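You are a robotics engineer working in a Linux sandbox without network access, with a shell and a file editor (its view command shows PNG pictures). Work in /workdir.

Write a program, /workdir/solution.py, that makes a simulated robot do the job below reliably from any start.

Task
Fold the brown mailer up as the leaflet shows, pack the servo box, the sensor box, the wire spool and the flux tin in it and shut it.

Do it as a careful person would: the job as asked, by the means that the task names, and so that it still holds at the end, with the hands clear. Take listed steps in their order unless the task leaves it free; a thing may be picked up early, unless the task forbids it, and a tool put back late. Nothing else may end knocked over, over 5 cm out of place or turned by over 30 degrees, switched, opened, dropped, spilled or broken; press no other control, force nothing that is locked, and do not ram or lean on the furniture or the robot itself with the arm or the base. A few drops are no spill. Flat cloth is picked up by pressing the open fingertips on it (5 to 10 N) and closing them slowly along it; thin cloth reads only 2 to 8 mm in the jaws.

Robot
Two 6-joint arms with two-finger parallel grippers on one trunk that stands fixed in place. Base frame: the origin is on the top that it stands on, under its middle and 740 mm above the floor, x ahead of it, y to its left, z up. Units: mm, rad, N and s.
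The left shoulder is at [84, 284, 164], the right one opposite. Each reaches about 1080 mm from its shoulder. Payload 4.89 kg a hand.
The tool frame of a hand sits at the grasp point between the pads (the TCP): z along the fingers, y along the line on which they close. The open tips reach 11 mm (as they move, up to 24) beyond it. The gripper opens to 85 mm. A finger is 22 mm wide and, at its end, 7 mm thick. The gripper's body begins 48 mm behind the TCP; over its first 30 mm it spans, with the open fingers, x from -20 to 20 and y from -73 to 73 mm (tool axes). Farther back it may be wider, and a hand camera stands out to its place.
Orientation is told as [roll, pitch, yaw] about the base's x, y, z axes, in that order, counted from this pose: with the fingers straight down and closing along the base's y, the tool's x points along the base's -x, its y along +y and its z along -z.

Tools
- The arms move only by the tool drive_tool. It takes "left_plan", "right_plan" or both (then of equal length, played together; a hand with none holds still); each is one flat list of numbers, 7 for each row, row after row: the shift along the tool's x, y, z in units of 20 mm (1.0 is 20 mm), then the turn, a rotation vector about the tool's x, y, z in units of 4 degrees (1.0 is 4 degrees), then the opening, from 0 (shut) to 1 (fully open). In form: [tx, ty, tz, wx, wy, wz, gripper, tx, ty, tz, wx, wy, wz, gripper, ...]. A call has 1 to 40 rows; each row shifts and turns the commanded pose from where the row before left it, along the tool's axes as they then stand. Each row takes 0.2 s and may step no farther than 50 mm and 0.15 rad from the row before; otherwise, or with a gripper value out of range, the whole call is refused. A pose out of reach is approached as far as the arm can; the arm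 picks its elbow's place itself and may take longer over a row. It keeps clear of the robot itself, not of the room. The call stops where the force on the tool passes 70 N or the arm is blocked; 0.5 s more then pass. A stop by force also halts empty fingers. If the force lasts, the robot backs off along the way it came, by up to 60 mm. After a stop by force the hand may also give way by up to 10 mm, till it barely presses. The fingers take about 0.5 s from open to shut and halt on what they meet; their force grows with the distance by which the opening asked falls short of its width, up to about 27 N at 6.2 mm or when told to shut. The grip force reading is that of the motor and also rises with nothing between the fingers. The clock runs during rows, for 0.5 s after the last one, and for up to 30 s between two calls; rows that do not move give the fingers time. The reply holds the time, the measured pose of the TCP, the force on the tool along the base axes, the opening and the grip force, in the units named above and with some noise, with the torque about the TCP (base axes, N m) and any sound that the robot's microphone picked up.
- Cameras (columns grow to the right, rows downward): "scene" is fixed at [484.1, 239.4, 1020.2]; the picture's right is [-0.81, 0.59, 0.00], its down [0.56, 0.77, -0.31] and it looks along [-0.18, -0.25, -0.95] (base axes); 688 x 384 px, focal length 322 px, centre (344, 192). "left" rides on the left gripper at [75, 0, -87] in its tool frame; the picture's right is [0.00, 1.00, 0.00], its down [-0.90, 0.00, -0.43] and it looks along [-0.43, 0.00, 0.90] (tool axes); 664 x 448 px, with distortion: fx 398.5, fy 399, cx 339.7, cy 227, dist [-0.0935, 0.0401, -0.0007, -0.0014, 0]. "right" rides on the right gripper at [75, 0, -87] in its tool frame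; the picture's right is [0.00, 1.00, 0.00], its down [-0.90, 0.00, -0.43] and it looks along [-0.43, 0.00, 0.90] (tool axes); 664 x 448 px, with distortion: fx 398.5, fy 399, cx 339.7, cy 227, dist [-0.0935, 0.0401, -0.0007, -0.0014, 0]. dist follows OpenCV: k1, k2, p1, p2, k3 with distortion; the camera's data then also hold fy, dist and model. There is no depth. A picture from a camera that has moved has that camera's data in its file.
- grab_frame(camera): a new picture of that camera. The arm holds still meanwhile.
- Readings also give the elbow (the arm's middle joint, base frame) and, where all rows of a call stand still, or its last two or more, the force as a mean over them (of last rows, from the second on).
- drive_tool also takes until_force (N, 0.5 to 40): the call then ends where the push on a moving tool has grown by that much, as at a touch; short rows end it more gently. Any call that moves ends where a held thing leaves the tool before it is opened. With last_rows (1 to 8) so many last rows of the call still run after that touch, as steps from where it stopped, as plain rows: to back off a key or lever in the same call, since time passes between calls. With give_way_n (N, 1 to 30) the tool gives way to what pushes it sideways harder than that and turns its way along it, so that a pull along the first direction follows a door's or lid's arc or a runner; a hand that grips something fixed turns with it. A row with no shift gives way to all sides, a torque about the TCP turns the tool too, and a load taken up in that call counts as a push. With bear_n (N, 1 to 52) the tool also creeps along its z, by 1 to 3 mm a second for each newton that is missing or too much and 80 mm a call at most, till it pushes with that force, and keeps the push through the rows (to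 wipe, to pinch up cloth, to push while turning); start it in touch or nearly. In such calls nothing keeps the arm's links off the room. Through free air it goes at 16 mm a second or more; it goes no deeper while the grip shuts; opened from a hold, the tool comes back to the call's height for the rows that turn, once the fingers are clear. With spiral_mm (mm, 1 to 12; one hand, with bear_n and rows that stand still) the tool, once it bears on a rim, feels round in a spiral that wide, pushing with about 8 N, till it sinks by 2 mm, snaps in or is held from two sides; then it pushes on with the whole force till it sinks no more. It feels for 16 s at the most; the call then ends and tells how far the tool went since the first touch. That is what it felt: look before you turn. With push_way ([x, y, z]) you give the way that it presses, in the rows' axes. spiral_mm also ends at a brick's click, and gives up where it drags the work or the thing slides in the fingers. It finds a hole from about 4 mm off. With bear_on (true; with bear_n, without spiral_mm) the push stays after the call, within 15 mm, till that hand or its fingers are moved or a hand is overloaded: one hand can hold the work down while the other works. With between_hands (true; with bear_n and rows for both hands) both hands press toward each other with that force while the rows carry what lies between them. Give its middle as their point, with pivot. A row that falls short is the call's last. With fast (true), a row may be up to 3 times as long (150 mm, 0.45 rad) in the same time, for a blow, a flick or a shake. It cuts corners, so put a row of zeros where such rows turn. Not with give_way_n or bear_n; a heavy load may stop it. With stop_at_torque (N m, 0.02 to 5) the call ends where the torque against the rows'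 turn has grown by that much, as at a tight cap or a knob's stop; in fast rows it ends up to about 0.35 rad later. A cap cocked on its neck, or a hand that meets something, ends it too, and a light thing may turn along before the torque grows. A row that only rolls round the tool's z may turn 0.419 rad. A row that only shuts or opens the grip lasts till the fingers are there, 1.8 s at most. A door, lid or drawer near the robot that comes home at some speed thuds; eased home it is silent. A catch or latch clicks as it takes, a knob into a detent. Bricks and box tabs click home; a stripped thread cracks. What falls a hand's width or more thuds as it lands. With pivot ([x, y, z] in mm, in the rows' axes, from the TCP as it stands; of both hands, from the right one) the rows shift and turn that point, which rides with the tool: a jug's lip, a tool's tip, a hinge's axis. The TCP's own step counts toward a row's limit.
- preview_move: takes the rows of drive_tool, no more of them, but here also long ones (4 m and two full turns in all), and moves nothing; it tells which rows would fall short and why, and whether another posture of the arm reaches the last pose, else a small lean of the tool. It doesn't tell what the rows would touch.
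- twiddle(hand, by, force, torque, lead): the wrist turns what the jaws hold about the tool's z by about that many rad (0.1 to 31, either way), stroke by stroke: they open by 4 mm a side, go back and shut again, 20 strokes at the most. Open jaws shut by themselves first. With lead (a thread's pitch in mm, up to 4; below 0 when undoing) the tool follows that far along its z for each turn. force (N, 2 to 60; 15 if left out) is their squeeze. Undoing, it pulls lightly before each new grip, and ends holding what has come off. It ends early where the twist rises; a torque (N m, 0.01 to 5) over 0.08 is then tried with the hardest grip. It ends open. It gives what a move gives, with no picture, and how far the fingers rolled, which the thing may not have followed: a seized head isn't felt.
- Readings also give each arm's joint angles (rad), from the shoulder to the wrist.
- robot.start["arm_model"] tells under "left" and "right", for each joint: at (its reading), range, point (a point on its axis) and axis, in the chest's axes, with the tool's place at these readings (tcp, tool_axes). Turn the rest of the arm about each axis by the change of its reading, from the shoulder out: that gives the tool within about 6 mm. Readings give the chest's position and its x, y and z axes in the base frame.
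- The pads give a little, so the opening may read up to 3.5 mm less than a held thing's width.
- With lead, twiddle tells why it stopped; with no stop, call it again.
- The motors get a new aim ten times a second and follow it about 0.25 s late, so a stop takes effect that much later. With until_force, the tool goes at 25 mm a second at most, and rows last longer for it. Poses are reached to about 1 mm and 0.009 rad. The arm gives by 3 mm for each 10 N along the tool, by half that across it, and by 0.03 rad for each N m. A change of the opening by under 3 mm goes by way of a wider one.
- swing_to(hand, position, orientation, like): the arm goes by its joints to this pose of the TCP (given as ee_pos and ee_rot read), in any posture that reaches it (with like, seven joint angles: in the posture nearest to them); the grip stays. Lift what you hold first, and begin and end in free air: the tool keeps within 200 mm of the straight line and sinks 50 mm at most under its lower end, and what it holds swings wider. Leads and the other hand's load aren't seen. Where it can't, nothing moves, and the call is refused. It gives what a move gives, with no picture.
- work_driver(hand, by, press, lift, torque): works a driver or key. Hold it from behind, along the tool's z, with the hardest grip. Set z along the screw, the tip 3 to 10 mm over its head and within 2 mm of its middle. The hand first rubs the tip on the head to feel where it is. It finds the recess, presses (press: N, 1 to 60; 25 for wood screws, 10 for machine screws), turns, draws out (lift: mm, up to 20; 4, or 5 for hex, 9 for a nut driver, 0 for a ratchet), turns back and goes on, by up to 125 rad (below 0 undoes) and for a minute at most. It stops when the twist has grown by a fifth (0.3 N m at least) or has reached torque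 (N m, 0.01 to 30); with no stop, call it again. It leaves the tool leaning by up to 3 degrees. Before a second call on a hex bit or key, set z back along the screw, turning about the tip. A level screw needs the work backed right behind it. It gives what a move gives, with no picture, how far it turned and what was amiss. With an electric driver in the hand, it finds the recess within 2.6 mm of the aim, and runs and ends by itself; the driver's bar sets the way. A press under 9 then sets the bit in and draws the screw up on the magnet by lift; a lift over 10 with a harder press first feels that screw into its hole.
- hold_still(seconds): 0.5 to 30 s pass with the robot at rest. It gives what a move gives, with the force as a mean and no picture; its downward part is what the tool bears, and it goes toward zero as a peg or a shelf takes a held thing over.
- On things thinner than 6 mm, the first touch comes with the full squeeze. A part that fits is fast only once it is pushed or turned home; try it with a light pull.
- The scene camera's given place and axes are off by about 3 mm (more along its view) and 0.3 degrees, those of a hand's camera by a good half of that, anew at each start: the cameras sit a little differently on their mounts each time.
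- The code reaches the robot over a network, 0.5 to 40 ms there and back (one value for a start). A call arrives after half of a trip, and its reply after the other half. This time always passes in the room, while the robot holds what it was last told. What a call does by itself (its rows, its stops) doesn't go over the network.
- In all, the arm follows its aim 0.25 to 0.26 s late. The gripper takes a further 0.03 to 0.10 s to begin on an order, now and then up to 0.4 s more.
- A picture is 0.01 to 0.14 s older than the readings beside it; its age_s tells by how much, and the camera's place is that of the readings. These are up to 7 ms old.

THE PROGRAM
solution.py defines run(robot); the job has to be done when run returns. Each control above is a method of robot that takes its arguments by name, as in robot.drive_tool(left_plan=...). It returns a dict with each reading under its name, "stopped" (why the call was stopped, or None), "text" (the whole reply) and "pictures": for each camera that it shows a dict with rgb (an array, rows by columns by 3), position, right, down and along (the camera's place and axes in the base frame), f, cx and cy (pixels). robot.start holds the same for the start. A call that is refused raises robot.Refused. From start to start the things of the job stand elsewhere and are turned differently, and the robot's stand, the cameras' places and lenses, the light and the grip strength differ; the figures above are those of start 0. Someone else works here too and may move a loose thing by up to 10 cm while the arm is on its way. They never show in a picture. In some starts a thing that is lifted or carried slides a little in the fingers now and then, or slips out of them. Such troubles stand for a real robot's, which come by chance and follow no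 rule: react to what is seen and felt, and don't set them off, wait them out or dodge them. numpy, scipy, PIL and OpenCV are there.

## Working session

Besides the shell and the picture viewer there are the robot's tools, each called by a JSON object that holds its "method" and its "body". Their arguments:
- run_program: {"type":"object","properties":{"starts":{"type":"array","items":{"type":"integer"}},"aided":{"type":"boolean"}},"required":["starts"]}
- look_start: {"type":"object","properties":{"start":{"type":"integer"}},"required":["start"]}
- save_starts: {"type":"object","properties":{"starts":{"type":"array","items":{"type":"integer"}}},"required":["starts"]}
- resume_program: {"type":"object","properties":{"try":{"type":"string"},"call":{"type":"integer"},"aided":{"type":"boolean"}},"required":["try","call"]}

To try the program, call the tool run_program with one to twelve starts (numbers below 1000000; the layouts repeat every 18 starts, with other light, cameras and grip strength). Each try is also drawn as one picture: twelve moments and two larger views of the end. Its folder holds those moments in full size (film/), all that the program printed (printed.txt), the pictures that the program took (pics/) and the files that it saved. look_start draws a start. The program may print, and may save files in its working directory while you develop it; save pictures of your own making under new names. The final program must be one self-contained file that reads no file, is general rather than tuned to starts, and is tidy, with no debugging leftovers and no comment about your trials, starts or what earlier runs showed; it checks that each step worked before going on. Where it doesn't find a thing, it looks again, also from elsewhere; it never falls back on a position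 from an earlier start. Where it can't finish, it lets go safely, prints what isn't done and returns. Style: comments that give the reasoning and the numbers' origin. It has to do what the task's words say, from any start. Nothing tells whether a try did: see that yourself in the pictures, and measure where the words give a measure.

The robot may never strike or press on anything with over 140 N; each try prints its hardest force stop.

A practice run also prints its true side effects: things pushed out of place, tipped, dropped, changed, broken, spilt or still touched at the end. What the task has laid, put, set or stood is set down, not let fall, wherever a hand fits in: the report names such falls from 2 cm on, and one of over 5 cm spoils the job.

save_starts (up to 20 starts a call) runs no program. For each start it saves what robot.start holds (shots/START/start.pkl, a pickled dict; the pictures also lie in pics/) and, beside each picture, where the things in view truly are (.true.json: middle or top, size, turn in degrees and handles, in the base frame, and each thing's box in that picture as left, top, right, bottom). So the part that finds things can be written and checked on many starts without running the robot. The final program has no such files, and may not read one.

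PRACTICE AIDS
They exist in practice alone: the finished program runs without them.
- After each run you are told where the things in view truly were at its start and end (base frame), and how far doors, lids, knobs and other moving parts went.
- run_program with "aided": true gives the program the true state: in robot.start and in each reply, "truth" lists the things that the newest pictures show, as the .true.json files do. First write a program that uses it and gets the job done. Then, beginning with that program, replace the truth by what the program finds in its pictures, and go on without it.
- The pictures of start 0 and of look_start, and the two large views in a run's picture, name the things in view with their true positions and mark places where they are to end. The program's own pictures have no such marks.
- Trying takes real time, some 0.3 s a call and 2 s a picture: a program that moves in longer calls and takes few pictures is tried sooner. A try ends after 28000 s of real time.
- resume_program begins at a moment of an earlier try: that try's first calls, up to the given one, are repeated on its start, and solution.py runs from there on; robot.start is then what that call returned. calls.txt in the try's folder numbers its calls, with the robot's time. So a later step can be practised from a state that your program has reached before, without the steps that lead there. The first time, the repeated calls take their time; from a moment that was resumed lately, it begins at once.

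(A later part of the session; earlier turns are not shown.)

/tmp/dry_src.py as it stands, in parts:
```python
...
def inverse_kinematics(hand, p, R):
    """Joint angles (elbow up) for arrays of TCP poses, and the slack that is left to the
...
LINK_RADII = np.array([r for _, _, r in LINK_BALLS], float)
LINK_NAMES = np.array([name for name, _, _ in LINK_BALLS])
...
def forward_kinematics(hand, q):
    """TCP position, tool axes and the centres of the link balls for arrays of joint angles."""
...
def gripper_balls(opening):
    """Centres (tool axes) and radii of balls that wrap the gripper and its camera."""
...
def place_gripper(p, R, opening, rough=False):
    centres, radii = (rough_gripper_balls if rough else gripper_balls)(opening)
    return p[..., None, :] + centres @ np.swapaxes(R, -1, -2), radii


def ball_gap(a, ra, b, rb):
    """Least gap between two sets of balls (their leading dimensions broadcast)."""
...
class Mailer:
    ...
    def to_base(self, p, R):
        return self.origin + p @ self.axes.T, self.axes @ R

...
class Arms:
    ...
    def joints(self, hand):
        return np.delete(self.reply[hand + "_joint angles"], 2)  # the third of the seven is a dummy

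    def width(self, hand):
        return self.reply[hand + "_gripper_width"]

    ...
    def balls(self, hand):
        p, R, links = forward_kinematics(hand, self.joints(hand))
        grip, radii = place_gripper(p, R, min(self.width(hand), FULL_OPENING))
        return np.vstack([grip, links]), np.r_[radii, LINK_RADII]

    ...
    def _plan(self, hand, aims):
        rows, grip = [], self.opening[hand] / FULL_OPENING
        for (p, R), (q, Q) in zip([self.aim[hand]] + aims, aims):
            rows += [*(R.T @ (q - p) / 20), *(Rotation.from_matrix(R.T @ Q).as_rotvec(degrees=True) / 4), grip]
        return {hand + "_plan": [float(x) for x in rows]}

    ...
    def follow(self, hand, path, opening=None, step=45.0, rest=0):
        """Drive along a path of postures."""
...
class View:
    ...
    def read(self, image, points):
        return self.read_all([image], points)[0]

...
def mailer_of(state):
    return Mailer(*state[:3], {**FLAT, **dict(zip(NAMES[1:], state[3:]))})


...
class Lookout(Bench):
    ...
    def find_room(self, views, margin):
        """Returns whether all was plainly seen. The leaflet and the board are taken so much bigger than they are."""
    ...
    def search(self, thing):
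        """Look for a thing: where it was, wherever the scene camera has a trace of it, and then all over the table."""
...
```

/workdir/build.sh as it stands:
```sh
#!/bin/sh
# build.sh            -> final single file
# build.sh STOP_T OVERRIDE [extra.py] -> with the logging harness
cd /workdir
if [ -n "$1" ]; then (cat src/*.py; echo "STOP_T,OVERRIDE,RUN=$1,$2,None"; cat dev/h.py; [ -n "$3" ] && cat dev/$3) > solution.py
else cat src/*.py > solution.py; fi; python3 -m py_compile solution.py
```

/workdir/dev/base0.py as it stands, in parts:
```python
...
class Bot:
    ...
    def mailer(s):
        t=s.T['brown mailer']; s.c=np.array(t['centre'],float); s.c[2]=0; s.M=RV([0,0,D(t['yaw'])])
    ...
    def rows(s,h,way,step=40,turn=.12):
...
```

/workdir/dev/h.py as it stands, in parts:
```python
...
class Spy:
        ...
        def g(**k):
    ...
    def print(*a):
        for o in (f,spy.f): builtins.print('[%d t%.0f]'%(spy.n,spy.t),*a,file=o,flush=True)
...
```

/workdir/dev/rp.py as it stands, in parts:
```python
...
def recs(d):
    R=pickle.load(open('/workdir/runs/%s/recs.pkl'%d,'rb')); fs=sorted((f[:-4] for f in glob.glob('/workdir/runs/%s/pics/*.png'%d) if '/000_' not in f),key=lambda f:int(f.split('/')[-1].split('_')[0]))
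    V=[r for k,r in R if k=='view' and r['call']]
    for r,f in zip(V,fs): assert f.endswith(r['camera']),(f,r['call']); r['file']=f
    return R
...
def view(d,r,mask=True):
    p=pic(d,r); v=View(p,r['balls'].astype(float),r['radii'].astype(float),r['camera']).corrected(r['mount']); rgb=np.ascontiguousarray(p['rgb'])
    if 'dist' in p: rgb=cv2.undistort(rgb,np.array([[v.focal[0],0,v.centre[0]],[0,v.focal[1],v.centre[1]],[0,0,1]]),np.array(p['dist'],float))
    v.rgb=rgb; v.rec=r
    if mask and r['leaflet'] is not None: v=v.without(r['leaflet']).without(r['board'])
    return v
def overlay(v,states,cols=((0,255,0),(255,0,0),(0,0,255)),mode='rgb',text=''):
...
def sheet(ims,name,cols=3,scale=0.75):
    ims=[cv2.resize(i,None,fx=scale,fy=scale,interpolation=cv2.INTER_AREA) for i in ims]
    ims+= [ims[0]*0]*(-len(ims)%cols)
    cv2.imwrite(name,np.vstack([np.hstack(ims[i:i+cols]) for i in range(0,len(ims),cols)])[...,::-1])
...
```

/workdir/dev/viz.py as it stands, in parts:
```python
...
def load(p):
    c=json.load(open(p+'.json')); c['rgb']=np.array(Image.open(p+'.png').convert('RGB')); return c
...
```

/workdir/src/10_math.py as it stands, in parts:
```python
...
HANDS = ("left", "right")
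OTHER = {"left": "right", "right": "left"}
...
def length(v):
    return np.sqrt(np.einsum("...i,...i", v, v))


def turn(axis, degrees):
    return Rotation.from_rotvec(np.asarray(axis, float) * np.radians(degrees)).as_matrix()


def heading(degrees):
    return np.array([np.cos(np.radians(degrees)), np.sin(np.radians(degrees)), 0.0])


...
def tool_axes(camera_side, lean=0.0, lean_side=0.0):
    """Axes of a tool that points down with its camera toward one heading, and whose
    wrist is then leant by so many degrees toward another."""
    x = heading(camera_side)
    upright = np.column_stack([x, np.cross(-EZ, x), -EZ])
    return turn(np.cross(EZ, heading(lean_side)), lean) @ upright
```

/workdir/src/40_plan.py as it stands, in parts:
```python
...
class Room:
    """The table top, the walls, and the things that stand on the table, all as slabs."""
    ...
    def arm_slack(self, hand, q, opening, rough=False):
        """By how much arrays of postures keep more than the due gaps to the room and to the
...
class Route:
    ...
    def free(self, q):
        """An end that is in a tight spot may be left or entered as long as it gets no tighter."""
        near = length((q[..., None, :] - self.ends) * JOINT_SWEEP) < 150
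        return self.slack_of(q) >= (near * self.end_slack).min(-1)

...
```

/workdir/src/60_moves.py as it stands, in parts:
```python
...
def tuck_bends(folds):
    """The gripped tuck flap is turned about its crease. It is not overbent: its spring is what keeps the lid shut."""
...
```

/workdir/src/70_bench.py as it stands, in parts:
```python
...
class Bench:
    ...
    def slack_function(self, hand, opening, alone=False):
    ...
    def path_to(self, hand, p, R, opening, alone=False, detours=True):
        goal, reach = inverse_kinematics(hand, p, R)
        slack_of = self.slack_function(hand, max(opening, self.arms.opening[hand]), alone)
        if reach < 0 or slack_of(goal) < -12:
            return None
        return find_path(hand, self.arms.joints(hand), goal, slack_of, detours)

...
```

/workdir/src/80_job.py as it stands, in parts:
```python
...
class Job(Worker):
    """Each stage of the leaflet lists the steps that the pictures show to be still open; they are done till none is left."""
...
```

```bash
cd /workdir; cat > dev/rows.sh <<'E'
#!/bin/sh
# rows.sh RUNDIR A B
awk -v a=$2 -v b=$3 '{ n=-1; if ($1 ~ /^#/) n=substr($1,2)+0; else if ($1 ~ /^\[/) n=substr($1,2)+0; if (n>=a && n<=b && $0 !~ /judge/) print substr($0,1,210) }' /workdir/runs/$1/rows.txt | head -70
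E
chmod +x dev/rows.sh; grep "slide \|room" runs/048_start47/log.txt | cut -c1-230
cat > /tmp/g.py <<'E'
exec(open('/workdir/dev/rp.py').read())
G=[r for k,r in recs('048_start41') if k=='glance'][-1]; r=G['view']; m=mailer_of(G['truth']); 
B=r['balls'].astype(float); Rr=r['radii']; n=len(B)//2
names=['g%d'%i for i in range(n-len(LINK_RADII))]+[str(x) for x in LINK_NAMES]
F=mailer_of(G['prior']).folds
mv=min(tuck_bends(F),key=lambda v:length(v.p[2]-[38.1,108.6,196.5])+length(100*v.R[2][:,2]-[-34.2,-6.8,-93.7])+20*length(m.axes@v.R[0][:,0]-r['pose'][1][:,0]))
p,R=m.to_base(mv.p,mv.R); q,_=inverse_kinematics('left',p,R); _,_,links=forward_kinematics('left',q); g,gr=place_gripper(p,R,3.)
for k in range(len(p)):
    A=np.vstack([g[k],links[k]]); G=length(A[:,None]-B[None,n:])-Rr[:n,None]-Rr[None,n:]
    print(k,mv.p[k],[(names[i],names[j],int(j),round(G[i,j])) for i,j in zip(*np.unravel_index(np.argsort(G,axis=None)[:3],G.shape))])
for i,(c,rr) in enumerate(zip(*gripper_balls(40.))): print(i,c,rr,end='; ')
for r in [r for k,r in recs('048_start47') if k=='view' and 440<r['call']<460]:
    B=r['balls'].astype(float); G=length(B[:n,None]-B[None,n:])-Rr[:n,None]-Rr[None,n:]
    print(r['call'],r['camera'],'right pad',B[n+1],'cam',B[n+31],'wrist',B[n+54],[(names[i],names[j],round(G[i,j])) for i,j in zip(*np.unravel_index(np.argsort(G,axis=None)[:2],G.shape))])
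print(r['leaflet'])
E
python3 /tmp/g.py
```

```text
[0 t0]     room True table [340.  30.] 0 leaflet [524.6 136.7] -100 [(array([528., 144.]), -100.0)] board [ 255. -310.] 164 [(array([ 254., -313.]), 166.0)] blank [125.  80. -85.]
[7 t13]     room True table [340.  30.] 0 leaflet [528.1 141.3] -97 [(array([528., 144.]), -100.0)] board [ 255. -310.] 164 [(array([ 254., -313.]), 166.0)] blank [125.  80. -85.]
[20 t55]   slide left drag [125.7  80.2 -87. ] [ 13.7 122.2 -87. ] 9
[103 t256]   slide left drag [ 74.7  95.8 -88.8] [270.7 109.8 -88.8] 15
[196 t426]   slide left drag [156.7 105.2 -88.6] [212.7 175.2 -88.6] 6
[273 t566]   slide left clamp [213.5 163.9 -91.8] [213.5  51.9 -46.8] 5
[327 t700]   slide left clamp [212.3  54.3 -46.4] [240.3  82.3 283.6] 3
[339 t739]   slide left clamp [239.8  82.6 -76.7] [295.8 194.6 268.3] 5
[362 t793]   slide right clamp [295.1 193.7 -91.7] [267.1 193.7 238.3] 3
[437 t941]   slide left clamp [ 271.4  195.6 -124. ] [299.4  27.6  71. ] 12
[590 t1231]   slide left clamp [218.2  49.5  72. ] [302.2  49.5 357. ] 6
[638 t1318]   slide right clamp [300.8  51.4  -2.8] [ 580.8 -396.6   -2.8] 33
[668 t1400]   slide right clamp [ 582.1 -391.9   -2.5] [ 526.1 -279.9  297.5] 6
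0 [ 74.1 116.4 294.8] [('g18', 'wrist1', 54, 166), ('upper', 'flange', 60, 168), ('g16', 'wrist1', 54, 169)]
1 [ 58.7 113.3 252.6] [('g18', 'wrist1', 54, 146), ('g16', 'wrist1', 54, 153), ('g14', 'wrist1', 54, 161)]
2 [ 38.1 109.  196.4] [('g18', 'wrist1', 54, 133), ('g2', 'g29', 29, 140), ('g6', 'g29', 29, 141)]
3 [ 38.1 101.4 196.2] [('g31', 'wrist1', 54, 117), ('g18', 'wrist1', 54, 121), ('g16', 'wrist1', 54, 134)]
4 [ 38.1  93.9 194.5] [('g31', 'wrist1', 54, 88), ('g32', 'wrist1', 54, 106), ('g27', 'wrist1', 54, 112)]
5 [ 38.1  87.  191.3] [('g31', 'wrist1', 54, 62), ('g32', 'wrist1', 54, 81), ('g28', 'wrist1', 54, 91)]
6 [ 38.1  80.8 186.8] [('g31', 'wrist1', 54, 42), ('g32', 'wrist1', 54, 61), ('wrist1', 'wrist1', 54, 72)]
7 [ 38.1  75.6 181.1] [('g31', 'wrist1', 54, 34), ('g32', 'wrist1', 54, 53), ('wrist1', 'wrist1', 54, 54)]
8 [ 38.1  71.7 174.6] [('g31', 'wrist1', 54, 39), ('wrist2', 'fore', 53, 49), ('wrist2', 'fore', 52, 50)]
9 [ 38.1  69.1 167.3] [('elbow', 'flange', 60, 23), ('upper', 'flange', 60, 30), ('elbow', 'wrist2', 59, 37)]
10 [ 38.1  72.4 176. ] [('g31', 'wrist1', 54, 37), ('wrist2', 'fore', 53, 48), ('wrist2', 'fore', 52, 49)]
11 [ 38.1  77.6 183.6] [('g31', 'wrist1', 54, 36), ('g32', 'wrist1', 54, 55), ('wrist1', 'wrist1', 54, 60)]
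12 [ 38.1  84.6 189.8] [('g31', 'wrist1', 54, 54), ('g32', 'wrist1', 54, 72), ('g28', 'wrist1', 54, 83)]
13 [ 58.7  52.6 236.2] [('g31', 'wrist1', 54, 40), ('g32', 'wrist1', 54, 69), ('g31', 'fore', 53, 75)]
14 [ 68.9  36.6 259.4] [('g31', 'wrist1', 54, 45), ('g31', 'fore', 53, 69), ('g32', 'wrist1', 54, 78)]
0 [ -6.5 -23.   17.8] 4.5; 1 [-6.5 23.  17.8] 4.5; 2 [  6.5 -23.   17.8] 4.5; 3 [ 6.5 23.  17.8] 4.5; 4 [ -4.  -27.    7.3] 7.0; 5 [-4.  27.   7.3] 7.0; 6 [  4.  -27.    7.3] 7.0; 7 [ 4.  27.   7.3] 7.0; 8 [ -3.  -27.   -7.7] 8.0; 9 [-3.  27.  -7.7] 8.0; 10 [  3.  -27.   -7.7] 8.0; 11 [ 3.  27.  -7.7] 8.0; 12 [  0.  -35.  -24.7] 13.5; 13 [  0.   35.  -24.7] 13.5; 14 [  0.  -44.  -35.7] 13.0; 15 [  0.   44.  -35.7] 13.0; 16 [  0.  -51.7 -54.1] 13.5; 17 [  0.   51.7 -54.1] 13.5; 18 [  0.  -59.3 -72.5] 14.0; 19 [  0.   59.3 -72.5] 14.0; 20 [ -8.  -20.5 -49.9] 12.0; 21 [ -8.   20.5 -49.9] 12.0; 22 [  8.  -20.5 -49.9] 12.0; 23 [  8.   20.5 -49.9] 12.0; 24 [  0. -22. -84.] 20.0; 25 [  0.  22. -84.] 20.0; 26 [  0.   0. -68.] 18.0; 27 [   0.    0. -120.] 41.0; 28 [   0.    0. -160.] 42.0; 29 [-40.   0. -92.] 21.0; 30 [ -40.    0. -112.] 21.0; 31 [ 80.   0. -92.] 23.0; 32 [  52.    0. -112.] 15.0; 453 left right pad [ 460.6 -103.4  238.2] cam [ 556.1 -139.1  335.7] wrist [ 479.  -251.8  501.3] [('g31', 'g30', 113), ('flange', 'wrist2', 120)]
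457 right right pad [355.   -7.8 298.3] cam [ 369.1 -114.6  390.4] wrist [ 439.9 -245.6  551.6] [('g3', 'g19', 158), ('g7', 'g19', 158)]
458 scene right pad [355.   -7.8 298.3] cam [ 369.1 -114.6  390.4] wrist [ 439.9 -245.6  551.6] [('g3', 'g19', 158), ('g7', 'g19', 158)]
[[458.4 361.5   0. ]
 [407.2 -55.4   0. ]
 [576.  -76.1 265. ]
 [627.2 340.8 265. ]]
```

```bash
cd /workdir; cat > /tmp/g.py <<'E'
exec(open('/workdir/dev/rp.py').read())
d='048_start47'
V=[r for k,r in recs(d) if k=='view' and 425<r['call']<461]
print([(r['call'],r['camera']) for r in V])
ims=[overlay(view(d,r,False),[],text='%d %s'%(r['call'],r['camera'])) for r in V[-6:]]
sheet(ims,'/tmp/a.png')
for r in V: print(r['call'],[(t['name'],t['centre'],t.get('yaw'),t.get('tilt')) for t in r['truth'] if 'leaf' in t['name'] or t['name']=='brown mailer'])
E
python3 /tmp/g.py; cat src/54_room.py | sed -n '/def leaflet_slab/,/^def find_l/p;/def walls_by/,/^$/p'
```

```text
[(437, 'right'), (440, 'left'), (453, 'left'), (457, 'right'), (458, 'scene'), (460, 'right')]
437 [('brown mailer', [271.0, 195.0, 2.0], -124.0, 0)]
440 [('brown mailer', [271.0, 195.0, 2.0], -124.0, 0)]
453 [('brown mailer', [297.0, 29.0, 2.0], 71.0, 0), ('mailer leaflet', [499.0, 126.0, 133.0], -106.0, 0)]
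457 [('brown mailer', [218.0, 55.0, 2.0], 72.0, 0), ('mailer leaflet', [415.0, 153.0, 133.0], -109.0, 0)]
458 [('brown mailer', [218.0, 55.0, 2.0], 72.0, 0), ('mailer leaflet', [415.0, 153.0, 133.0], -109.0, 0)]
460 [('brown mailer', [218.0, 55.0, 2.0], 72.0, 0)]
def leaflet_slab(place):
    axes = turn(EZ, place[2])
    up = axes @ unit(LEAFLET_SLOPE)
    return Slab(place * [1, 1, 0] - LEAFLET_FOOT * axes[:, 1], np.column_stack([axes[:, 0], up, np.cross(axes[:, 0], up)]),
                rectangle(-LEAFLET_WIDTH / 2, LEAFLET_WIDTH / 2, 0, length(LEAFLET_SLOPE)), 5.0)


def find_leaflet(views, table):
def walls_by(table, leaflet, board):
    signs = np.sign(_dot(table.axes.T[:2], np.array([heading(leaflet[2] + 90), board * [1, 1, 0] - table.origin])))
    return [Slab(table.origin + np.mean(z) * EZ, table.axes, rectangle(*x, *y) * signs, np.ptp(z) / 2) for x, y, z in BUILDING.values()]
```

View /tmp/a.png

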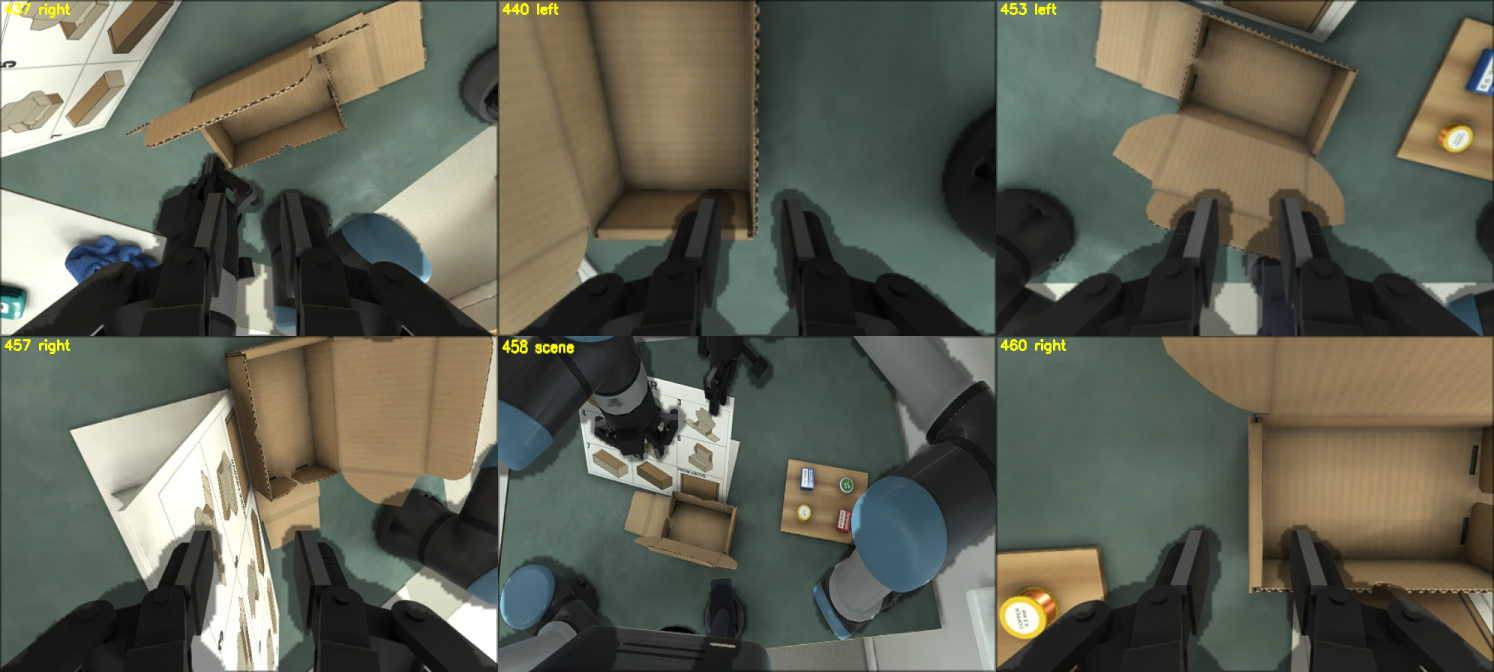

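```bash
cd /workdir; for d in runs/045_start* runs/048_start*; do grep "room" $d/log.txt | tail -1 | sed 's/.*leaflet/L/; s/array//g; s/blank.*//' | cut -c1-150; done; cat src/54_room.py
```

```text
L [-178.  -102.5] 90 [] board [230. 255.] 80 [(([234., 256.]), -99.0)] 
L [-171.1 -118.8] 98 [(([-181., -122.]), 97.0)] board [270. 280.] 32 [(([275., 279.]), 32.0)] 
L [-196.6  -37.9] 90 [] board [270. 370.] 172 [(([273., 366.]), -10.0)] 
L [374.9  22.5] -38 [(([367.,  27.]), -37.0)] board [ 410. -555.] 24 [(([ 414., -552.]), 24.0)] 
L [345.8  61.5] -40 [(([341.,  66.]), -41.0)] board [ 450. -435.] 88 [(([ 449., -437.]), 87.0)] 
L [524.5 142.5] -98 [(([528., 144.]), -100.0)] board [ 255. -310.] 164 [(([ 254., -313.]), 166.0)] 
L [373.9  38.9] -56 [(([361.,  45.]), -56.0)] board [ 375. -535.] 72 [(([ 376., -535.]), 73.0)] 
L [357.5  60. ] -34 [(([352.,  60.]), -32.0)] board [ 410. -565.] 148 [(([ 406., -560.]), 148.0)] 
L [-185.5  -95.8] 85 [] board [260. 285.] 12 [(([257., 288.]), 13.0)] 
L [368.6  51.1] -41 [(([367.,  54.]), -42.0)] board [ 365. -475.] 128 [(([ 368., -481.]), 127.0)] 
L [-177.  -102.5] 90 [] board [235. 255.] 80 [(([234., 256.]), -99.0)] 
L [-192.6  -38.3] 90 [] board [270. 365.] 168 [(([273., 366.]), -10.0)] 
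L [-226.5  -82.5] 76 [(([-231.,  -79.]), 78.0)] board [120. 235.] 100 [(([120., 240.]), 99.0)] 
L [372.5  22.5] -37 [(([367.,  27.]), -37.0)] board [ 415. -550.] 24 [(([ 414., -552.]), 24.0)] 
L [345.2  58.5] -42 [(([341.,  66.]), -41.0)] board [ 450. -440.] 88 [(([ 449., -437.]), 87.0)] 
L [528.1 141.3] -97 [(([528., 144.]), -100.0)] board [ 255. -310.] 164 [(([ 254., -313.]), 166.0)] 
L [366.4  43.9] -56 [(([361.,  45.]), -56.0)] board [ 375. -535.] 72 [(([ 376., -535.]), 73.0)] 
L [356.1  53.6] -29 [(([352.,  60.]), -32.0)] board [ 405. -560.] 148 [(([ 406., -560.]), 148.0)] 
L [525.5 117.5] -85 [(([527., 122.]), -86.0)] board [ 265. -380.] 152 [(([ 264., -382.]), -29.0)] 
L [367.5  55. ] -43 [(([367.,  54.]), -42.0)] board [ 370. -480.] 128 [(([ 368., -481.]), 127.0)] 

# ---------------------------------------------------------------------------- finding the room
# Sizes as measured in the pictures.
TABLE = np.array([850.0, 1200.0])
BOARD, BOARD_TOP = np.array([190.0, 240.0]), 8.0
LEAFLET_WIDTH, LEAFLET_FOOT, LEAFLET_SLOPE = 420.0, 96.0, np.array([0, 170.0, 265.0])
MAP_REACH = 1250.0


def top_view(views, evidence, cell, height=0.0):
    """The views' mean evidence on a level plane, as a square map round the base frame's origin (rows along x)."""
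    steps = np.arange(-MAP_REACH, MAP_REACH + cell / 2, cell)
    points = np.stack([*np.meshgrid(steps, steps, indexing="ij"), np.full((len(steps),) * 2, height)], -1)
    total = sum(view.read(evidence(view) * view.free, points) for view in views)
    return total / np.maximum(sum(view.read(view.free, points) for view in views), 1)


def best_place(evidence, cell, outlines, yaws, border=0.0):
    """The (x, y, yaw) at which some outlines gather most evidence on a map while a border round
    them gathers least, and the mean evidence that they gather there."""
    half = int((max(length(np.asarray(o)).max() for o in outlines) + border) / cell) + 2
    rows, columns = [np.flatnonzero((evidence > 0.3).any(axis)) for axis in (1, 0)]
    if not len(rows):
        return np.zeros(3), 0.0
    corner = np.maximum([rows[0] - half, columns[0] - half], 0)
    evidence, best = evidence[corner[0]:rows[-1] + half, corner[1]:columns[-1] + half].astype(np.float32), (-np.inf,)
    for yaw in yaws:
        shape = np.zeros((2 * half + 1,) * 2, np.float32)
        for outline in outlines:
            corners = (np.asarray(outline) @ turn(EZ, yaw)[:2, :2].T / cell + half)[:, ::-1]
            cv2.fillConvexPoly(shape, np.round(16 * corners).astype(np.int32), 1, shift=4)
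        around = cv2.dilate(shape, np.ones((2 * int(border / cell) + 1,) * 2)) - shape
        scores = cv2.filter2D(evidence, -1, shape - 0.7 * around, borderType=cv2.BORDER_CONSTANT) / shape.sum()
        best = max(best, (scores.max(), yaw, np.unravel_index(scores.argmax(), scores.shape)))
    return np.array([*((corner + best[2]) * cell - MAP_REACH), best[1]]), best[0]


def climb(score, start, steps, rounds=4):
    """A local maximum of a function of arrays of places, by grids that get finer."""
    offsets = np.array(sorted(itertools.product((-1, 0, 1), repeat=len(start)), key=np.count_nonzero))
    place, steps = np.array(start, float), np.array(steps, float)
    for _ in range(40):
        scores = score(place + offsets * steps)
        place = place + offsets[scores.argmax()] * steps
        if scores.argmax() == 0:
            steps, rounds = steps / 2, rounds - 1
            if not rounds:
                break
    return place, scores.max()


def centred(size):
    return rectangle(-size[0] / 2, size[0] / 2, -size[1] / 2, size[1] / 2)


def find_table(views):
    # What is neither green nor brown may still lie on the table, so it counts for less.
    evidence = top_view(views, lambda v: v.green + 0.4 * v.brown - 0.5 * (1 - v.green - v.brown), 10.0)
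    yaw = best_place(evidence, 10.0, [centred(TABLE)], range(0, 180, 4))[0][2]
    place = best_place(evidence, 10.0, [centred(TABLE)], yaw + np.arange(-3, 3.1, 0.5))[0]
    return Slab(place * [1, 1, 0], turn(EZ, place[2]), centred(TABLE), 0.0)


def leaflet_slab(place):
    axes = turn(EZ, place[2])
    up = axes @ unit(LEAFLET_SLOPE)
    return Slab(place * [1, 1, 0] - LEAFLET_FOOT * axes[:, 1], np.column_stack([axes[:, 0], up, np.cross(axes[:, 0], up)]),
                rectangle(-LEAFLET_WIDTH / 2, LEAFLET_WIDTH / 2, 0, length(LEAFLET_SLOPE)), 5.0)


def find_leaflet(views, table):
    """The leaflet leans back on its stand. It has to hide the table wherever that looks white, and nowhere where it looks green."""
    maps = []
    for view in views:
        rays = view.rays(4)
        on_table = view.enlarged(table.distance(view.eye + rays * (view.eye[2] / np.maximum(-rays[..., 2:], 1e-3))) < 1)
        green = view.green * view.free > 0.5
        table_light = np.median(view.light[green]) if green.sum() > 2000 else np.median(view.light) - 0.6
        white = (1 - view.green - view.brown) * ramp(view.light - table_light, 0.2, 0.45)
        maps.append(cv2.GaussianBlur(((white * on_table - 1.5 * view.green) * view.free).astype(np.float32), (0, 0), 3))

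    def score(places, count):
        across, up = np.meshgrid(*[(np.arange(n) + 0.5) / n for n in (count + count // 3, count)])
        face = np.outer(across.ravel() - 0.5, EX) * LEAFLET_WIDTH + np.outer(up.ravel(), LEAFLET_SLOPE) - LEAFLET_FOOT * EY
        points, axes = placed(places, face)
        normals, total = axes @ unit(np.cross(EX, LEAFLET_SLOPE)), 0
        for view, image in zip(views, maps):
            # Each point stands for as much of the table as its piece of the leaflet hides.
            rays = points - view.eye
            area = np.abs(_dot(rays, normals[:, None])) / length(rays) * np.minimum(view.eye[2] / np.maximum(-rays[..., 2], 1), 2) ** 2
            total = total + (view.read(image, points) * area).mean(1)
        return total

    spots = [table.at(x, y)[:2] for x in np.arange(-330, 331, 44) for y in np.arange(-400, 401, 50)]
    facing = np.degrees(np.arctan2(*table.axes[1::-1, 0])) + 90
    places = np.array([(*spot, facing + side + off) for spot in spots for side in (0, 180) for off in range(-45, 46, 15)])
    starts = places[np.argsort(-score(places, 6))[:4]]
    return max((climb(lambda p: score(p, 18), start, (20, 20, 6)) for start in starts), key=lambda found: found[1])


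def brown_map(views, table, height):
    def evidence(view):
        return view.brown - view.green - 0.3 * (1 - view.green - view.brown)
    steps = np.arange(-MAP_REACH, MAP_REACH + 2.5, 5.0)
    near = table.distance(np.stack([*np.meshgrid(steps, steps, indexing="ij"), np.zeros((len(steps),) * 2)], -1)) < 150
    return top_view(views, evidence, 5.0, height) * near


def find_blank(views, table):
    outlines = [panel[3] for panel in PANELS.values()]
    return best_place(brown_map(views, table, CARD), 5.0, outlines, range(0, 360, 5), 15.0)


def find_board(views, table, mailer):
    for slab in mailer.slabs().values():
        views = [view.without(slab.corners()) for view in views]
    return best_place(brown_map(views, table, BOARD_TOP), 5.0, [centred(BOARD)], range(0, 180, 4), 15.0)


# The table stands in a corner. The building's parts as blocks, measured in the pictures from the table's middle:
# the ranges toward the wall behind the leaflet, toward the wall at the packing board's end, and upward.
BUILDING = {"back wall": ((425, 1400), (-3000, 3000), (-100, 2000)),
            "side wall": ((-3000, 3000), (600, 1600), (-100, 2000)),
            "shelf": ((193, 425), (-3000, 600), (728, 2000)),
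            "window": ((-3000, -355), (550, 600), (215, 2000)),
            "next table's load": ((-425, 425), (-3000, -700), (-100, 110))}


def walls_by(table, leaflet, board):
    signs = np.sign(_dot(table.axes.T[:2], np.array([heading(leaflet[2] + 90), board * [1, 1, 0] - table.origin])))
    return [Slab(table.origin + np.mean(z) * EZ, table.axes, rectangle(*x, *y) * signs, np.ptp(z) / 2) for x, y, z in BUILDING.values()]
```

```bash
cd /workdir; cat > dev/x22.py <<'E'
def RUN(robot):
    job=Job(robot); arms=job.arms; t00=time.time()
    views=[job.view(c,p) for c,p in robot.start['pictures'].items()]; job.find_room(views,30)
    rng=np.random.default_rng(int(abs(job.mailer.place[2]))); data=[]; free=Room(job.room.table,[],[]); job.mailer=None
    def rand_pose(c,sp,lean):
        p=c+rng.normal(size=3)*[sp,sp,0]; p[2]=rng.uniform(90,330)
        return p,tool_axes(rng.uniform(0,360),rng.uniform(0,lean),rng.uniform(0,360))
    stage=0
    while time.time()-t00<520:
        stage+=1; hand=HANDS[stage%2]; o=OTHER[hand]; op=float(rng.choice([0,30,56,70])); oo=float(rng.choice([3,30,56]))
        try:
            for h,w,c,sp in ((o,oo,np.array([300,-50,0.]),90),(hand,op,np.array([300,-50,0.]),130)):
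                for _ in range(60):
                    p,R=rand_pose(c,sp,45); q,reach=inverse_kinematics(h,p,R)
                    if reach>0 and job.slack_function(h,w)(q)>25 and (path:=job.path_to(h,p,R,w,detours=False)): arms.follow(h,path,w,rest=2); break
        except Trouble as e: print('skip',e,arms.reply['text'][-300:])
        p,R=arms.aim[hand]; n=0; op=arms.opening[hand]; other=arms.balls(o)
        for _ in range(700):
            t,Q=rand_pose(arms.aim[o][0],130,60); Q=Q if rng.random()<0.5 else turn(heading(rng.uniform(0,360)),rng.uniform(0,40))@R
            tw=Rotation.from_matrix(R.T@Q).as_rotvec()
            def line(ts): return p+ts[:,None]*(t-p), R@Rotation.from_rotvec(ts[:,None]*tw).as_matrix()
            ts=np.linspace(0,1,50); q,reach=inverse_kinematics(hand,*line(ts)); sl,balls,radii=free.arm_slack(hand,q,op); gap=ball_gap(balls,radii,*other)
            if gap.min()>-15: continue
            b=np.argmax(gap<-15); a=np.flatnonzero(gap[:b]>60); a=a[-1] if len(a) else 0
            if b<2 or reach[:b+1].min()<0 or sl[:b+1].min()<0 or np.abs(np.diff(q[:b+1],axis=0)).max()>1: continue
            ts=np.r_[np.linspace(0,ts[a],7)[1:],np.linspace(ts[a],ts[b],35)[1:]]; P,RR=line(ts); q,_=inverse_kinematics(hand,P,RR)
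            try: l=robot.r.preview_move(**arms._plan(hand,list(zip(P,RR))))
            except robot.Refused as e: print('refused',e); continue
            data.append(dict(hand=hand,q=q,op=op,text=l['text'],oq=arms.joints(o),oo=arms.width(o))); n+=1
            if n>=14: break
        print(stage,n,data and re.sub(r'(, \d+)+','',data[-1]['text'])[:200]); pickle.dump(data,open('probe.pkl','wb'))
E
./build.sh 9000 0 x22.py
```

```text
(no output)
```

{"method": "run_program", "body": {"starts": [2,3], "aided": true}}

```text
start 2: the program ran to its end; ended at 323 s after 560 calls; force stops 0; side effects: none; picture: runs/049_start2/film.png
truly, at the start (base frame, mm): brown mailer middle [323.0, -148.0, 2.0], turned 96.0 degrees; servo box middle [182.0, 310.0, 17.0], turned -95.0 degrees; brown mailer inside top [319.0, -149.0, 3.0], turned 96.0 degrees; sensor box middle [282.0, 203.0, 17.0], turned -105.0 degrees; wire spool middle [168.0, 221.0, 17.0], turned -99.0 degrees; flux tin middle [296.0, 292.0, 17.0], turned -79.0 degrees; packing board middle [234.0, 256.0, 4.0], turned -99.0 degrees; brown mailer right front ear middle [395.0, -26.0, 2.0], turned to -0.0 degrees (shut 90.0, open 0.0); brown mailer front wall middle [408.0, -140.0, 2.0], turned to -0.0 degrees (shut 90.0, open 0.0); brown mailer left front ear middle [418.0, -254.0, 2.0], turned to -0.0 degrees (shut 90.0, open 0.0); brown mailer right outer wall middle [311.0, -26.0, 2.0], turned to -0.0 degrees (shut 90.0, open 0.0); brown mailer right wall top middle [308.0, 6.0, 2.0], turned to 0.0 degrees (shut 90.0, open 0.0); brown mailer right inner wall middle [305.0, 38.0, 2.0], turned to 0.0 degrees (shut 90.0, open 0.0); brown mailer left outer wall middle [335.0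, -270.0, 2.0], turned to -0.0 degrees (shut 90.0, open 0.0); brown mailer left wall top middle [338.0, -302.0, 2.0], turned to 0.0 degrees (shut 90.0, open 0.0); brown mailer right back ear middle [228.0, -42.0, 2.0], turned to 0.0 degrees (shut 90.0, open 0.0)
truly, at the end (base frame, mm): brown mailer middle [323.0, -148.0, 2.0], turned 96.0 degrees; servo box middle [182.0, 310.0, 17.0], turned -95.0 degrees; sensor box middle [282.0, 203.0, 17.0], turned -105.0 degrees; wire spool middle [168.0, 221.0, 17.0], turned -99.0 degrees; flux tin middle [296.0, 292.0, 17.0], turned -79.0 degrees; brown mailer right front ear middle [395.0, -26.0, 2.0], turned to -0.0 degrees (shut 90.0, open 0.0); brown mailer front wall middle [408.0, -140.0, 2.0], turned to -0.0 degrees (shut 90.0, open 0.0); brown mailer right outer wall middle [311.0, -26.0, 2.0], turned to -0.0 degrees (shut 90.0, open 0.0); brown mailer right wall top middle [308.0, 6.0, 2.0], turned to 0.0 degrees (shut 90.0, open 0.0); brown mailer right inner wall middle [305.0, 38.0, 2.0], turned to 0.0 degrees (shut 90.0, open 0.0); brown mailer left back ear middle [250.0, -271.0, 2.0], turned to 0.0 degrees (shut 90.0, open 0.0); brown mailer left lid wing middle [163.0, -268.0, 2.0], turned to 0.0 degrees (shut 90.0, open 0.0); brown mailer left outer wall middle [335.0, -270.0, 2.0], turned to -0.0 degrees (shut 90.0, open 0.0); brown mailer back wall middle [238.0, -157.0, 2.0], turned to -0.0 degrees (shut 90.0, open 0.0); brown mailer lid middle [154.0, -165.0, 2.0], turned to -0.0 degrees (shut 90.0, open 0.0); brown mailer left wall top middle [338.0, -302.0, 2.0], turned to 0.0 degrees (shut 90.0, open 0.0)
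truly, parts that move: brown mailer right front ear turns from 90 (shut) to 0 (open) degrees: -0 at the start, -0 to -0 on the way, -0 at the end; brown mailer front wall turns from 90 (shut) to 0 (open) degrees: -0 at the start, -0 to -0 on the way, -0 at the end; brown mailer left front ear turns from 90 (shut) to 0 (open) degrees: -0 at the start, -0 to -0 on the way, -0 at the end; brown mailer right outer wall turns from 90 (shut) to 0 (open) degrees: -0 at the start, -0 to -0 on the way, -0 at the end; brown mailer right wall top turns from 90 (shut) to 0 (open) degrees: 0 at the start, 0 to 0 on the way, 0 at the end; brown mailer right inner wall turns from 90 (shut) to 0 (open) degrees: 0 at the start, 0 to 0 on the way, 0 at the end; brown mailer left outer wall turns from 90 (shut) to 0 (open) degrees: -0 at the start, -0 to -0 on the way, -0 at the end; brown mailer left wall top turns from 90 (shut) to 0 (open) degrees: 0 at the start, 0 to 0 on the way, 0 at the end

start 3: the program ran to its end; ended at 327 s after 516 calls; force stops 0; side effects: none; picture: runs/049_start3/film.png
truly, at the start (base frame, mm): brown mailer middle [302.0, -85.0, 2.0], turned 120.0 degrees; servo box middle [269.0, 204.0, 17.0], turned 36.0 degrees; brown mailer inside top [298.0, -87.0, 3.0], turned 120.0 degrees; sensor box middle [284.0, 349.0, 17.0], turned 26.0 degrees; wire spool middle [345.0, 252.0, 17.0], turned 32.0 degrees; flux tin middle [208.0, 301.0, 17.0], turned 52.0 degrees; packing board middle [275.0, 279.0, 4.0], turned 32.0 degrees; brown mailer right front ear middle [317.0, 57.0, 2.0], turned to -0.0 degrees (shut 90.0, open 0.0); brown mailer front wall middle [375.0, -42.0, 2.0], turned to 0.0 degrees (shut 90.0, open 0.0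); brown mailer right outer wall middle [240.0, 21.0, 2.0], turned to -0.0 degrees (shut 90.0, open 0.0); brown mailer right wall top middle [224.0, 49.0, 2.0], turned to 0.0 degrees (shut 90.0, open 0.0); brown mailer left front ear middle [432.0, -142.0, 2.0], turned to -0.0 degrees (shut 90.0, open 0.0); brown mailer right inner wall middle [208.0, 77.0, 2.0], turned to 0.0 degrees (shut 90.0, open 0.0); brown mailer right back ear middle [171.0, -28.0, 2.0], turned to 0.0 degrees (shut 90.0, open 0.0); brown mailer left outer wall middle [363.0, -191.0, 2.0], turned to -0.0 degrees (shut 90.0, open 0.0); brown mailer back wall middle [228.0, -128.0, 2.0], turned to -0.0 degrees (shut 90.0, open 0.0)
truly, at the end (base frame, mm): brown mailer middle [302.0, -85.0, 2.0], turned 120.0 degrees; servo box middle [269.0, 204.0, 17.0], turned 36.0 degrees; brown mailer inside top [298.0, -87.0, 3.0], turned 120.0 degrees; sensor box middle [284.0, 349.0, 17.0], turned 26.0 degrees; wire spool middle [345.0, 252.0, 17.0], turned 32.0 degrees; flux tin middle [208.0, 301.0, 17.0], turned 52.0 degrees; brown mailer left front ear middle [432.0, -142.0, 2.0], turned to -0.0 degrees (shut 90.0, open 0.0); brown mailer front wall middle [375.0, -42.0, 2.0], turned to 0.0 degrees (shut 90.0, open 0.0); brown mailer left outer wall middle [363.0, -191.0, 2.0], turned to -0.0 degrees (shut 90.0, open 0.0); brown mailer left wall top middle [379.0, -219.0, 2.0], turned to 0.0 degrees (shut 90.0, open 0.0); brown mailer left inner wall middle [395.0, -246.0, 2.0], turned to 0.0 degrees (shut 90.0, open 0.0); brown mailer left back ear middle [287.0, -226.0, 2.0], turned to 0.0 degrees (shut 90.0, open 0.0); brown mailer back wall middle [228.0, -128.0, 2.0], turned to -0.0 degrees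 (shut 90.0, open 0.0); brown mailer right front ear middle [317.0, 57.0, 2.0], turned to -0.0 degrees (shut 90.0, open 0.0); brown mailer right outer wall middle [240.0, 21.0, 2.0], turned to -0.0 degrees (shut 90.0, open 0.0); brown mailer left lid wing middle [206.0, -260.0, 2.0], turned to 0.0 degrees (shut 90.0, open 0.0)
truly, parts that move: brown mailer right front ear turns from 90 (shut) to 0 (open) degrees: -0 at the start, -0 to -0 on the way, -0 at the end; brown mailer front wall turns from 90 (shut) to 0 (open) degrees: 0 at the start, 0 to 0 on the way, 0 at the end; brown mailer right outer wall turns from 90 (shut) to 0 (open) degrees: -0 at the start, -0 to -0 on the way, -0 at the end; brown mailer right wall top turns from 90 (shut) to 0 (open) degrees: 0 at the start, 0 to 0 on the way, 0 at the end; brown mailer left front ear turns from 90 (shut) to 0 (open) degrees: -0 at the start, -0 to -0 on the way, -0 at the end; brown mailer right inner wall turns from 90 (shut) to 0 (open) degrees: 0 at the start, 0 to 0 on the way, 0 at the end; brown mailer right back ear turns from 90 (shut) to 0 (open) degrees: 0 at the start, 0 to 0 on the way, 0 at the end; brown mailer left outer wall turns from 90 (shut) to 0 (open) degrees: -0 at the start, -0 to -0 on the way, -0 at the end
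```

```bash
cd /workdir; grep -h "skip\|CRASH" runs/049_start*/log.txt | cut -c1-300 | head -5; cat > /tmp/pr.py <<'E'
exec(open('/workdir/dev/rp.py').read())
D=[d for s in (2,3) for d in pickle.load(open('/workdir/runs/049_start%d/probe.pkl'%s,'rb'))]
GN=['pad']*12+['fing']*4+['knuck']*4+['link']*4+['body']*3+['base','coup','box','box','cam','camarm']
NAMES=GN+[str(x) for x in LINK_NAMES]
def allballs(h,q,op):
    p,R,l=forward_kinematics(h,q); g,r=place_gripper(p,R,round(op,0)); return np.concatenate([g,l],-2),np.r_[r,LINK_RADII]
for d in D:
    m=re.search(r'\(row (\d+): ([^;]*);',d['text']); d['k']=int(m[1])-1 if m else None; d['why']=m and m[2]
E
cat > /tmp/g.py <<'E'
exec(open('/tmp/pr.py').read())
print(len(D),collections.Counter(d['why'] for d in D))
by=collections.defaultdict(list)
for d in D:
    k=d['k'] if d['k'] is not None else 39
    A,ra=allballs(d['hand'],d['q'][k],d['op']); B,rb=allballs(OTHER[d['hand']],d['oq'],d['oo'])
    G=length(A[:,None]-B)-ra[:,None]-rb; i,j=np.unravel_index(G.argmin(),G.shape)
    by[tuple(sorted((NAMES[i],NAMES[j])))].append(round(G[i,j]) if d['k'] is not None else None)
for k,v in sorted(by.items(),key=lambda kv:-len(kv[1])):
    x=[a for a in v if a is not None]
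    if len(v)>2: print(k,len(v),'never',len(v)-len(x),np.percentile(x,[0,25,50,75,100]) if x else '')
E
python3 /tmp/g.py
```

```text
938 Counter({None: 583, 'the arm would meet the other arm': 355})
('flange', 'wrist2') 77 never 33 [-23. -15. -11.  -9.  -1.]
('flange', 'knuck') 51 never 25 [-15.  -9.  -8.  -7.   0.]
('cam', 'flange') 49 never 20 [-20. -16. -12.  -9.  23.]
('cam', 'coup') 38 never 35 [-20. -15. -10.   3.  16.]
('wrist2', 'wrist2') 36 never 18 [-17. -12. -11.  -9.   0.]
('base', 'cam') 31 never 29 [-18.  -16.8 -15.5 -14.2 -13. ]
('box', 'knuck') 31 never 28 [-15.  -14.5 -14.  -12.5 -11. ]
('cam', 'knuck') 30 never 28 [-19.  -11.2  -3.5   4.2  12. ]
('knuck', 'wrist2') 29 never 8 [-18. -11.  -9.  -7.  -2.]
('base', 'knuck') 29 never 27 [-13.  -11.8 -10.5  -9.2  -8. ]
('coup', 'knuck') 24 never 22 [-17.  -16.8 -16.5 -16.2 -16. ]
('cam', 'wrist2') 24 never 7 [-14. -13. -11.  -8.  -4.]
('coup', 'wrist2') 24 never 2 [-17.  -12.  -10.5  -9.   -5. ]
('box', 'flange') 24 never 6 [-16.  -13.   -9.   -5.2   2. ]
('fing', 'knuck') 22 never 20 [-10.   -6.8  -3.5  -0.2   3. ]
('wrist1', 'wrist2') 21 never 11 [-12.  -5.   5.   9.  17.]
('flange', 'flange') 21 never 8 [-14. -11.  -7.  -4.   1.]
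('box', 'cam') 20 never 20 
('flange', 'wrist1') 20 never 5 [-19.  -13.5 -12.   -4.    2. ]
('knuck', 'pad') 19 never 18 [-5. -5. -5. -5. -5.]
('cam', 'fing') 18 never 17 [-12. -12. -12. -12. -12.]
('knuck', 'knuck') 17 never 15 [-18.  -15.5 -13.  -10.5  -8. ]
('cam', 'wrist1') 16 never 1 [-23.  -11.5   3.   11.5  23. ]
('box', 'wrist2') 14 never 5 [-18. -15.  -9.  -8.  -2.]
('fing', 'fing') 13 never 13 
('box', 'coup') 12 never 9 [-17. -17. -17. -16. -15.]
('base', 'box') 12 never 12 
('cam', 'pad') 11 never 9 [-12.   -7.2  -2.5   2.2   7. ]
('box', 'pad') 11 never 9 [-12.  -6.   0.   6.  12.]
('box', 'fing') 11 never 11 
('base', 'pad') 11 never 9 [-16. -15. -14. -13. -12.]
('body', 'cam') 11 never 11 
('knuck', 'wrist1') 9 never 1 [-12.  -11.    7.   11.5  15. ]
('base', 'wrist2') 9 never 2 [-22. -13. -10.  -8.  -7.]
('body', 'knuck') 9 never 9 
('cam', 'cam') 9 never 9 
('knuck', 'link') 8 never 8 
('box', 'wrist1') 8 never 3 [-18. -16. -16. -11.  -9.]
('coup', 'flange') 8 never 2 [-15.  -11.   -5.   -4.2  -4. ]
('base', 'fing') 7 never 7 
('cam', 'link') 7 never 7 
('box', 'box') 7 never 7 
('cam', 'camarm') 6 never 5 [-10. -10. -10. -10. -10.]
('pad', 'shoulder') 6 never 0 [ 3.   8.5 12.5 16.5 24. ]
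('body', 'pad') 5 never 4 [-9. -9. -9. -9. -9.]
('coup', 'fing') 4 never 1 [-15.  -12.   -9.   -8.5  -8. ]
('fing', 'flange') 4 never 0 [-11.  -10.2  -7.5  -4.8  -4. ]
('coup', 'pad') 4 never 2 [-16.   -9.2  -2.5   4.2  11. ]
('fing', 'pad') 4 never 4 
('camarm', 'pad') 3 never 2 [0. 0. 0. 0. 0.]
('wrist1', 'wrist1') 3 never 1 [13.  14.2 15.5 16.8 18. ]
('camarm', 'knuck') 3 never 3 
('coup', 'wrist1') 3 never 0 [-16.  -13.  -10.   -9.5  -9. ]
('box', 'link') 3 never 2 [-12. -12. -12. -12. -12.]
('fing', 'link') 3 never 3 
('base', 'wrist1') 3 never 1 [-8.  -7.8 -7.5 -7.2 -7. ]
```

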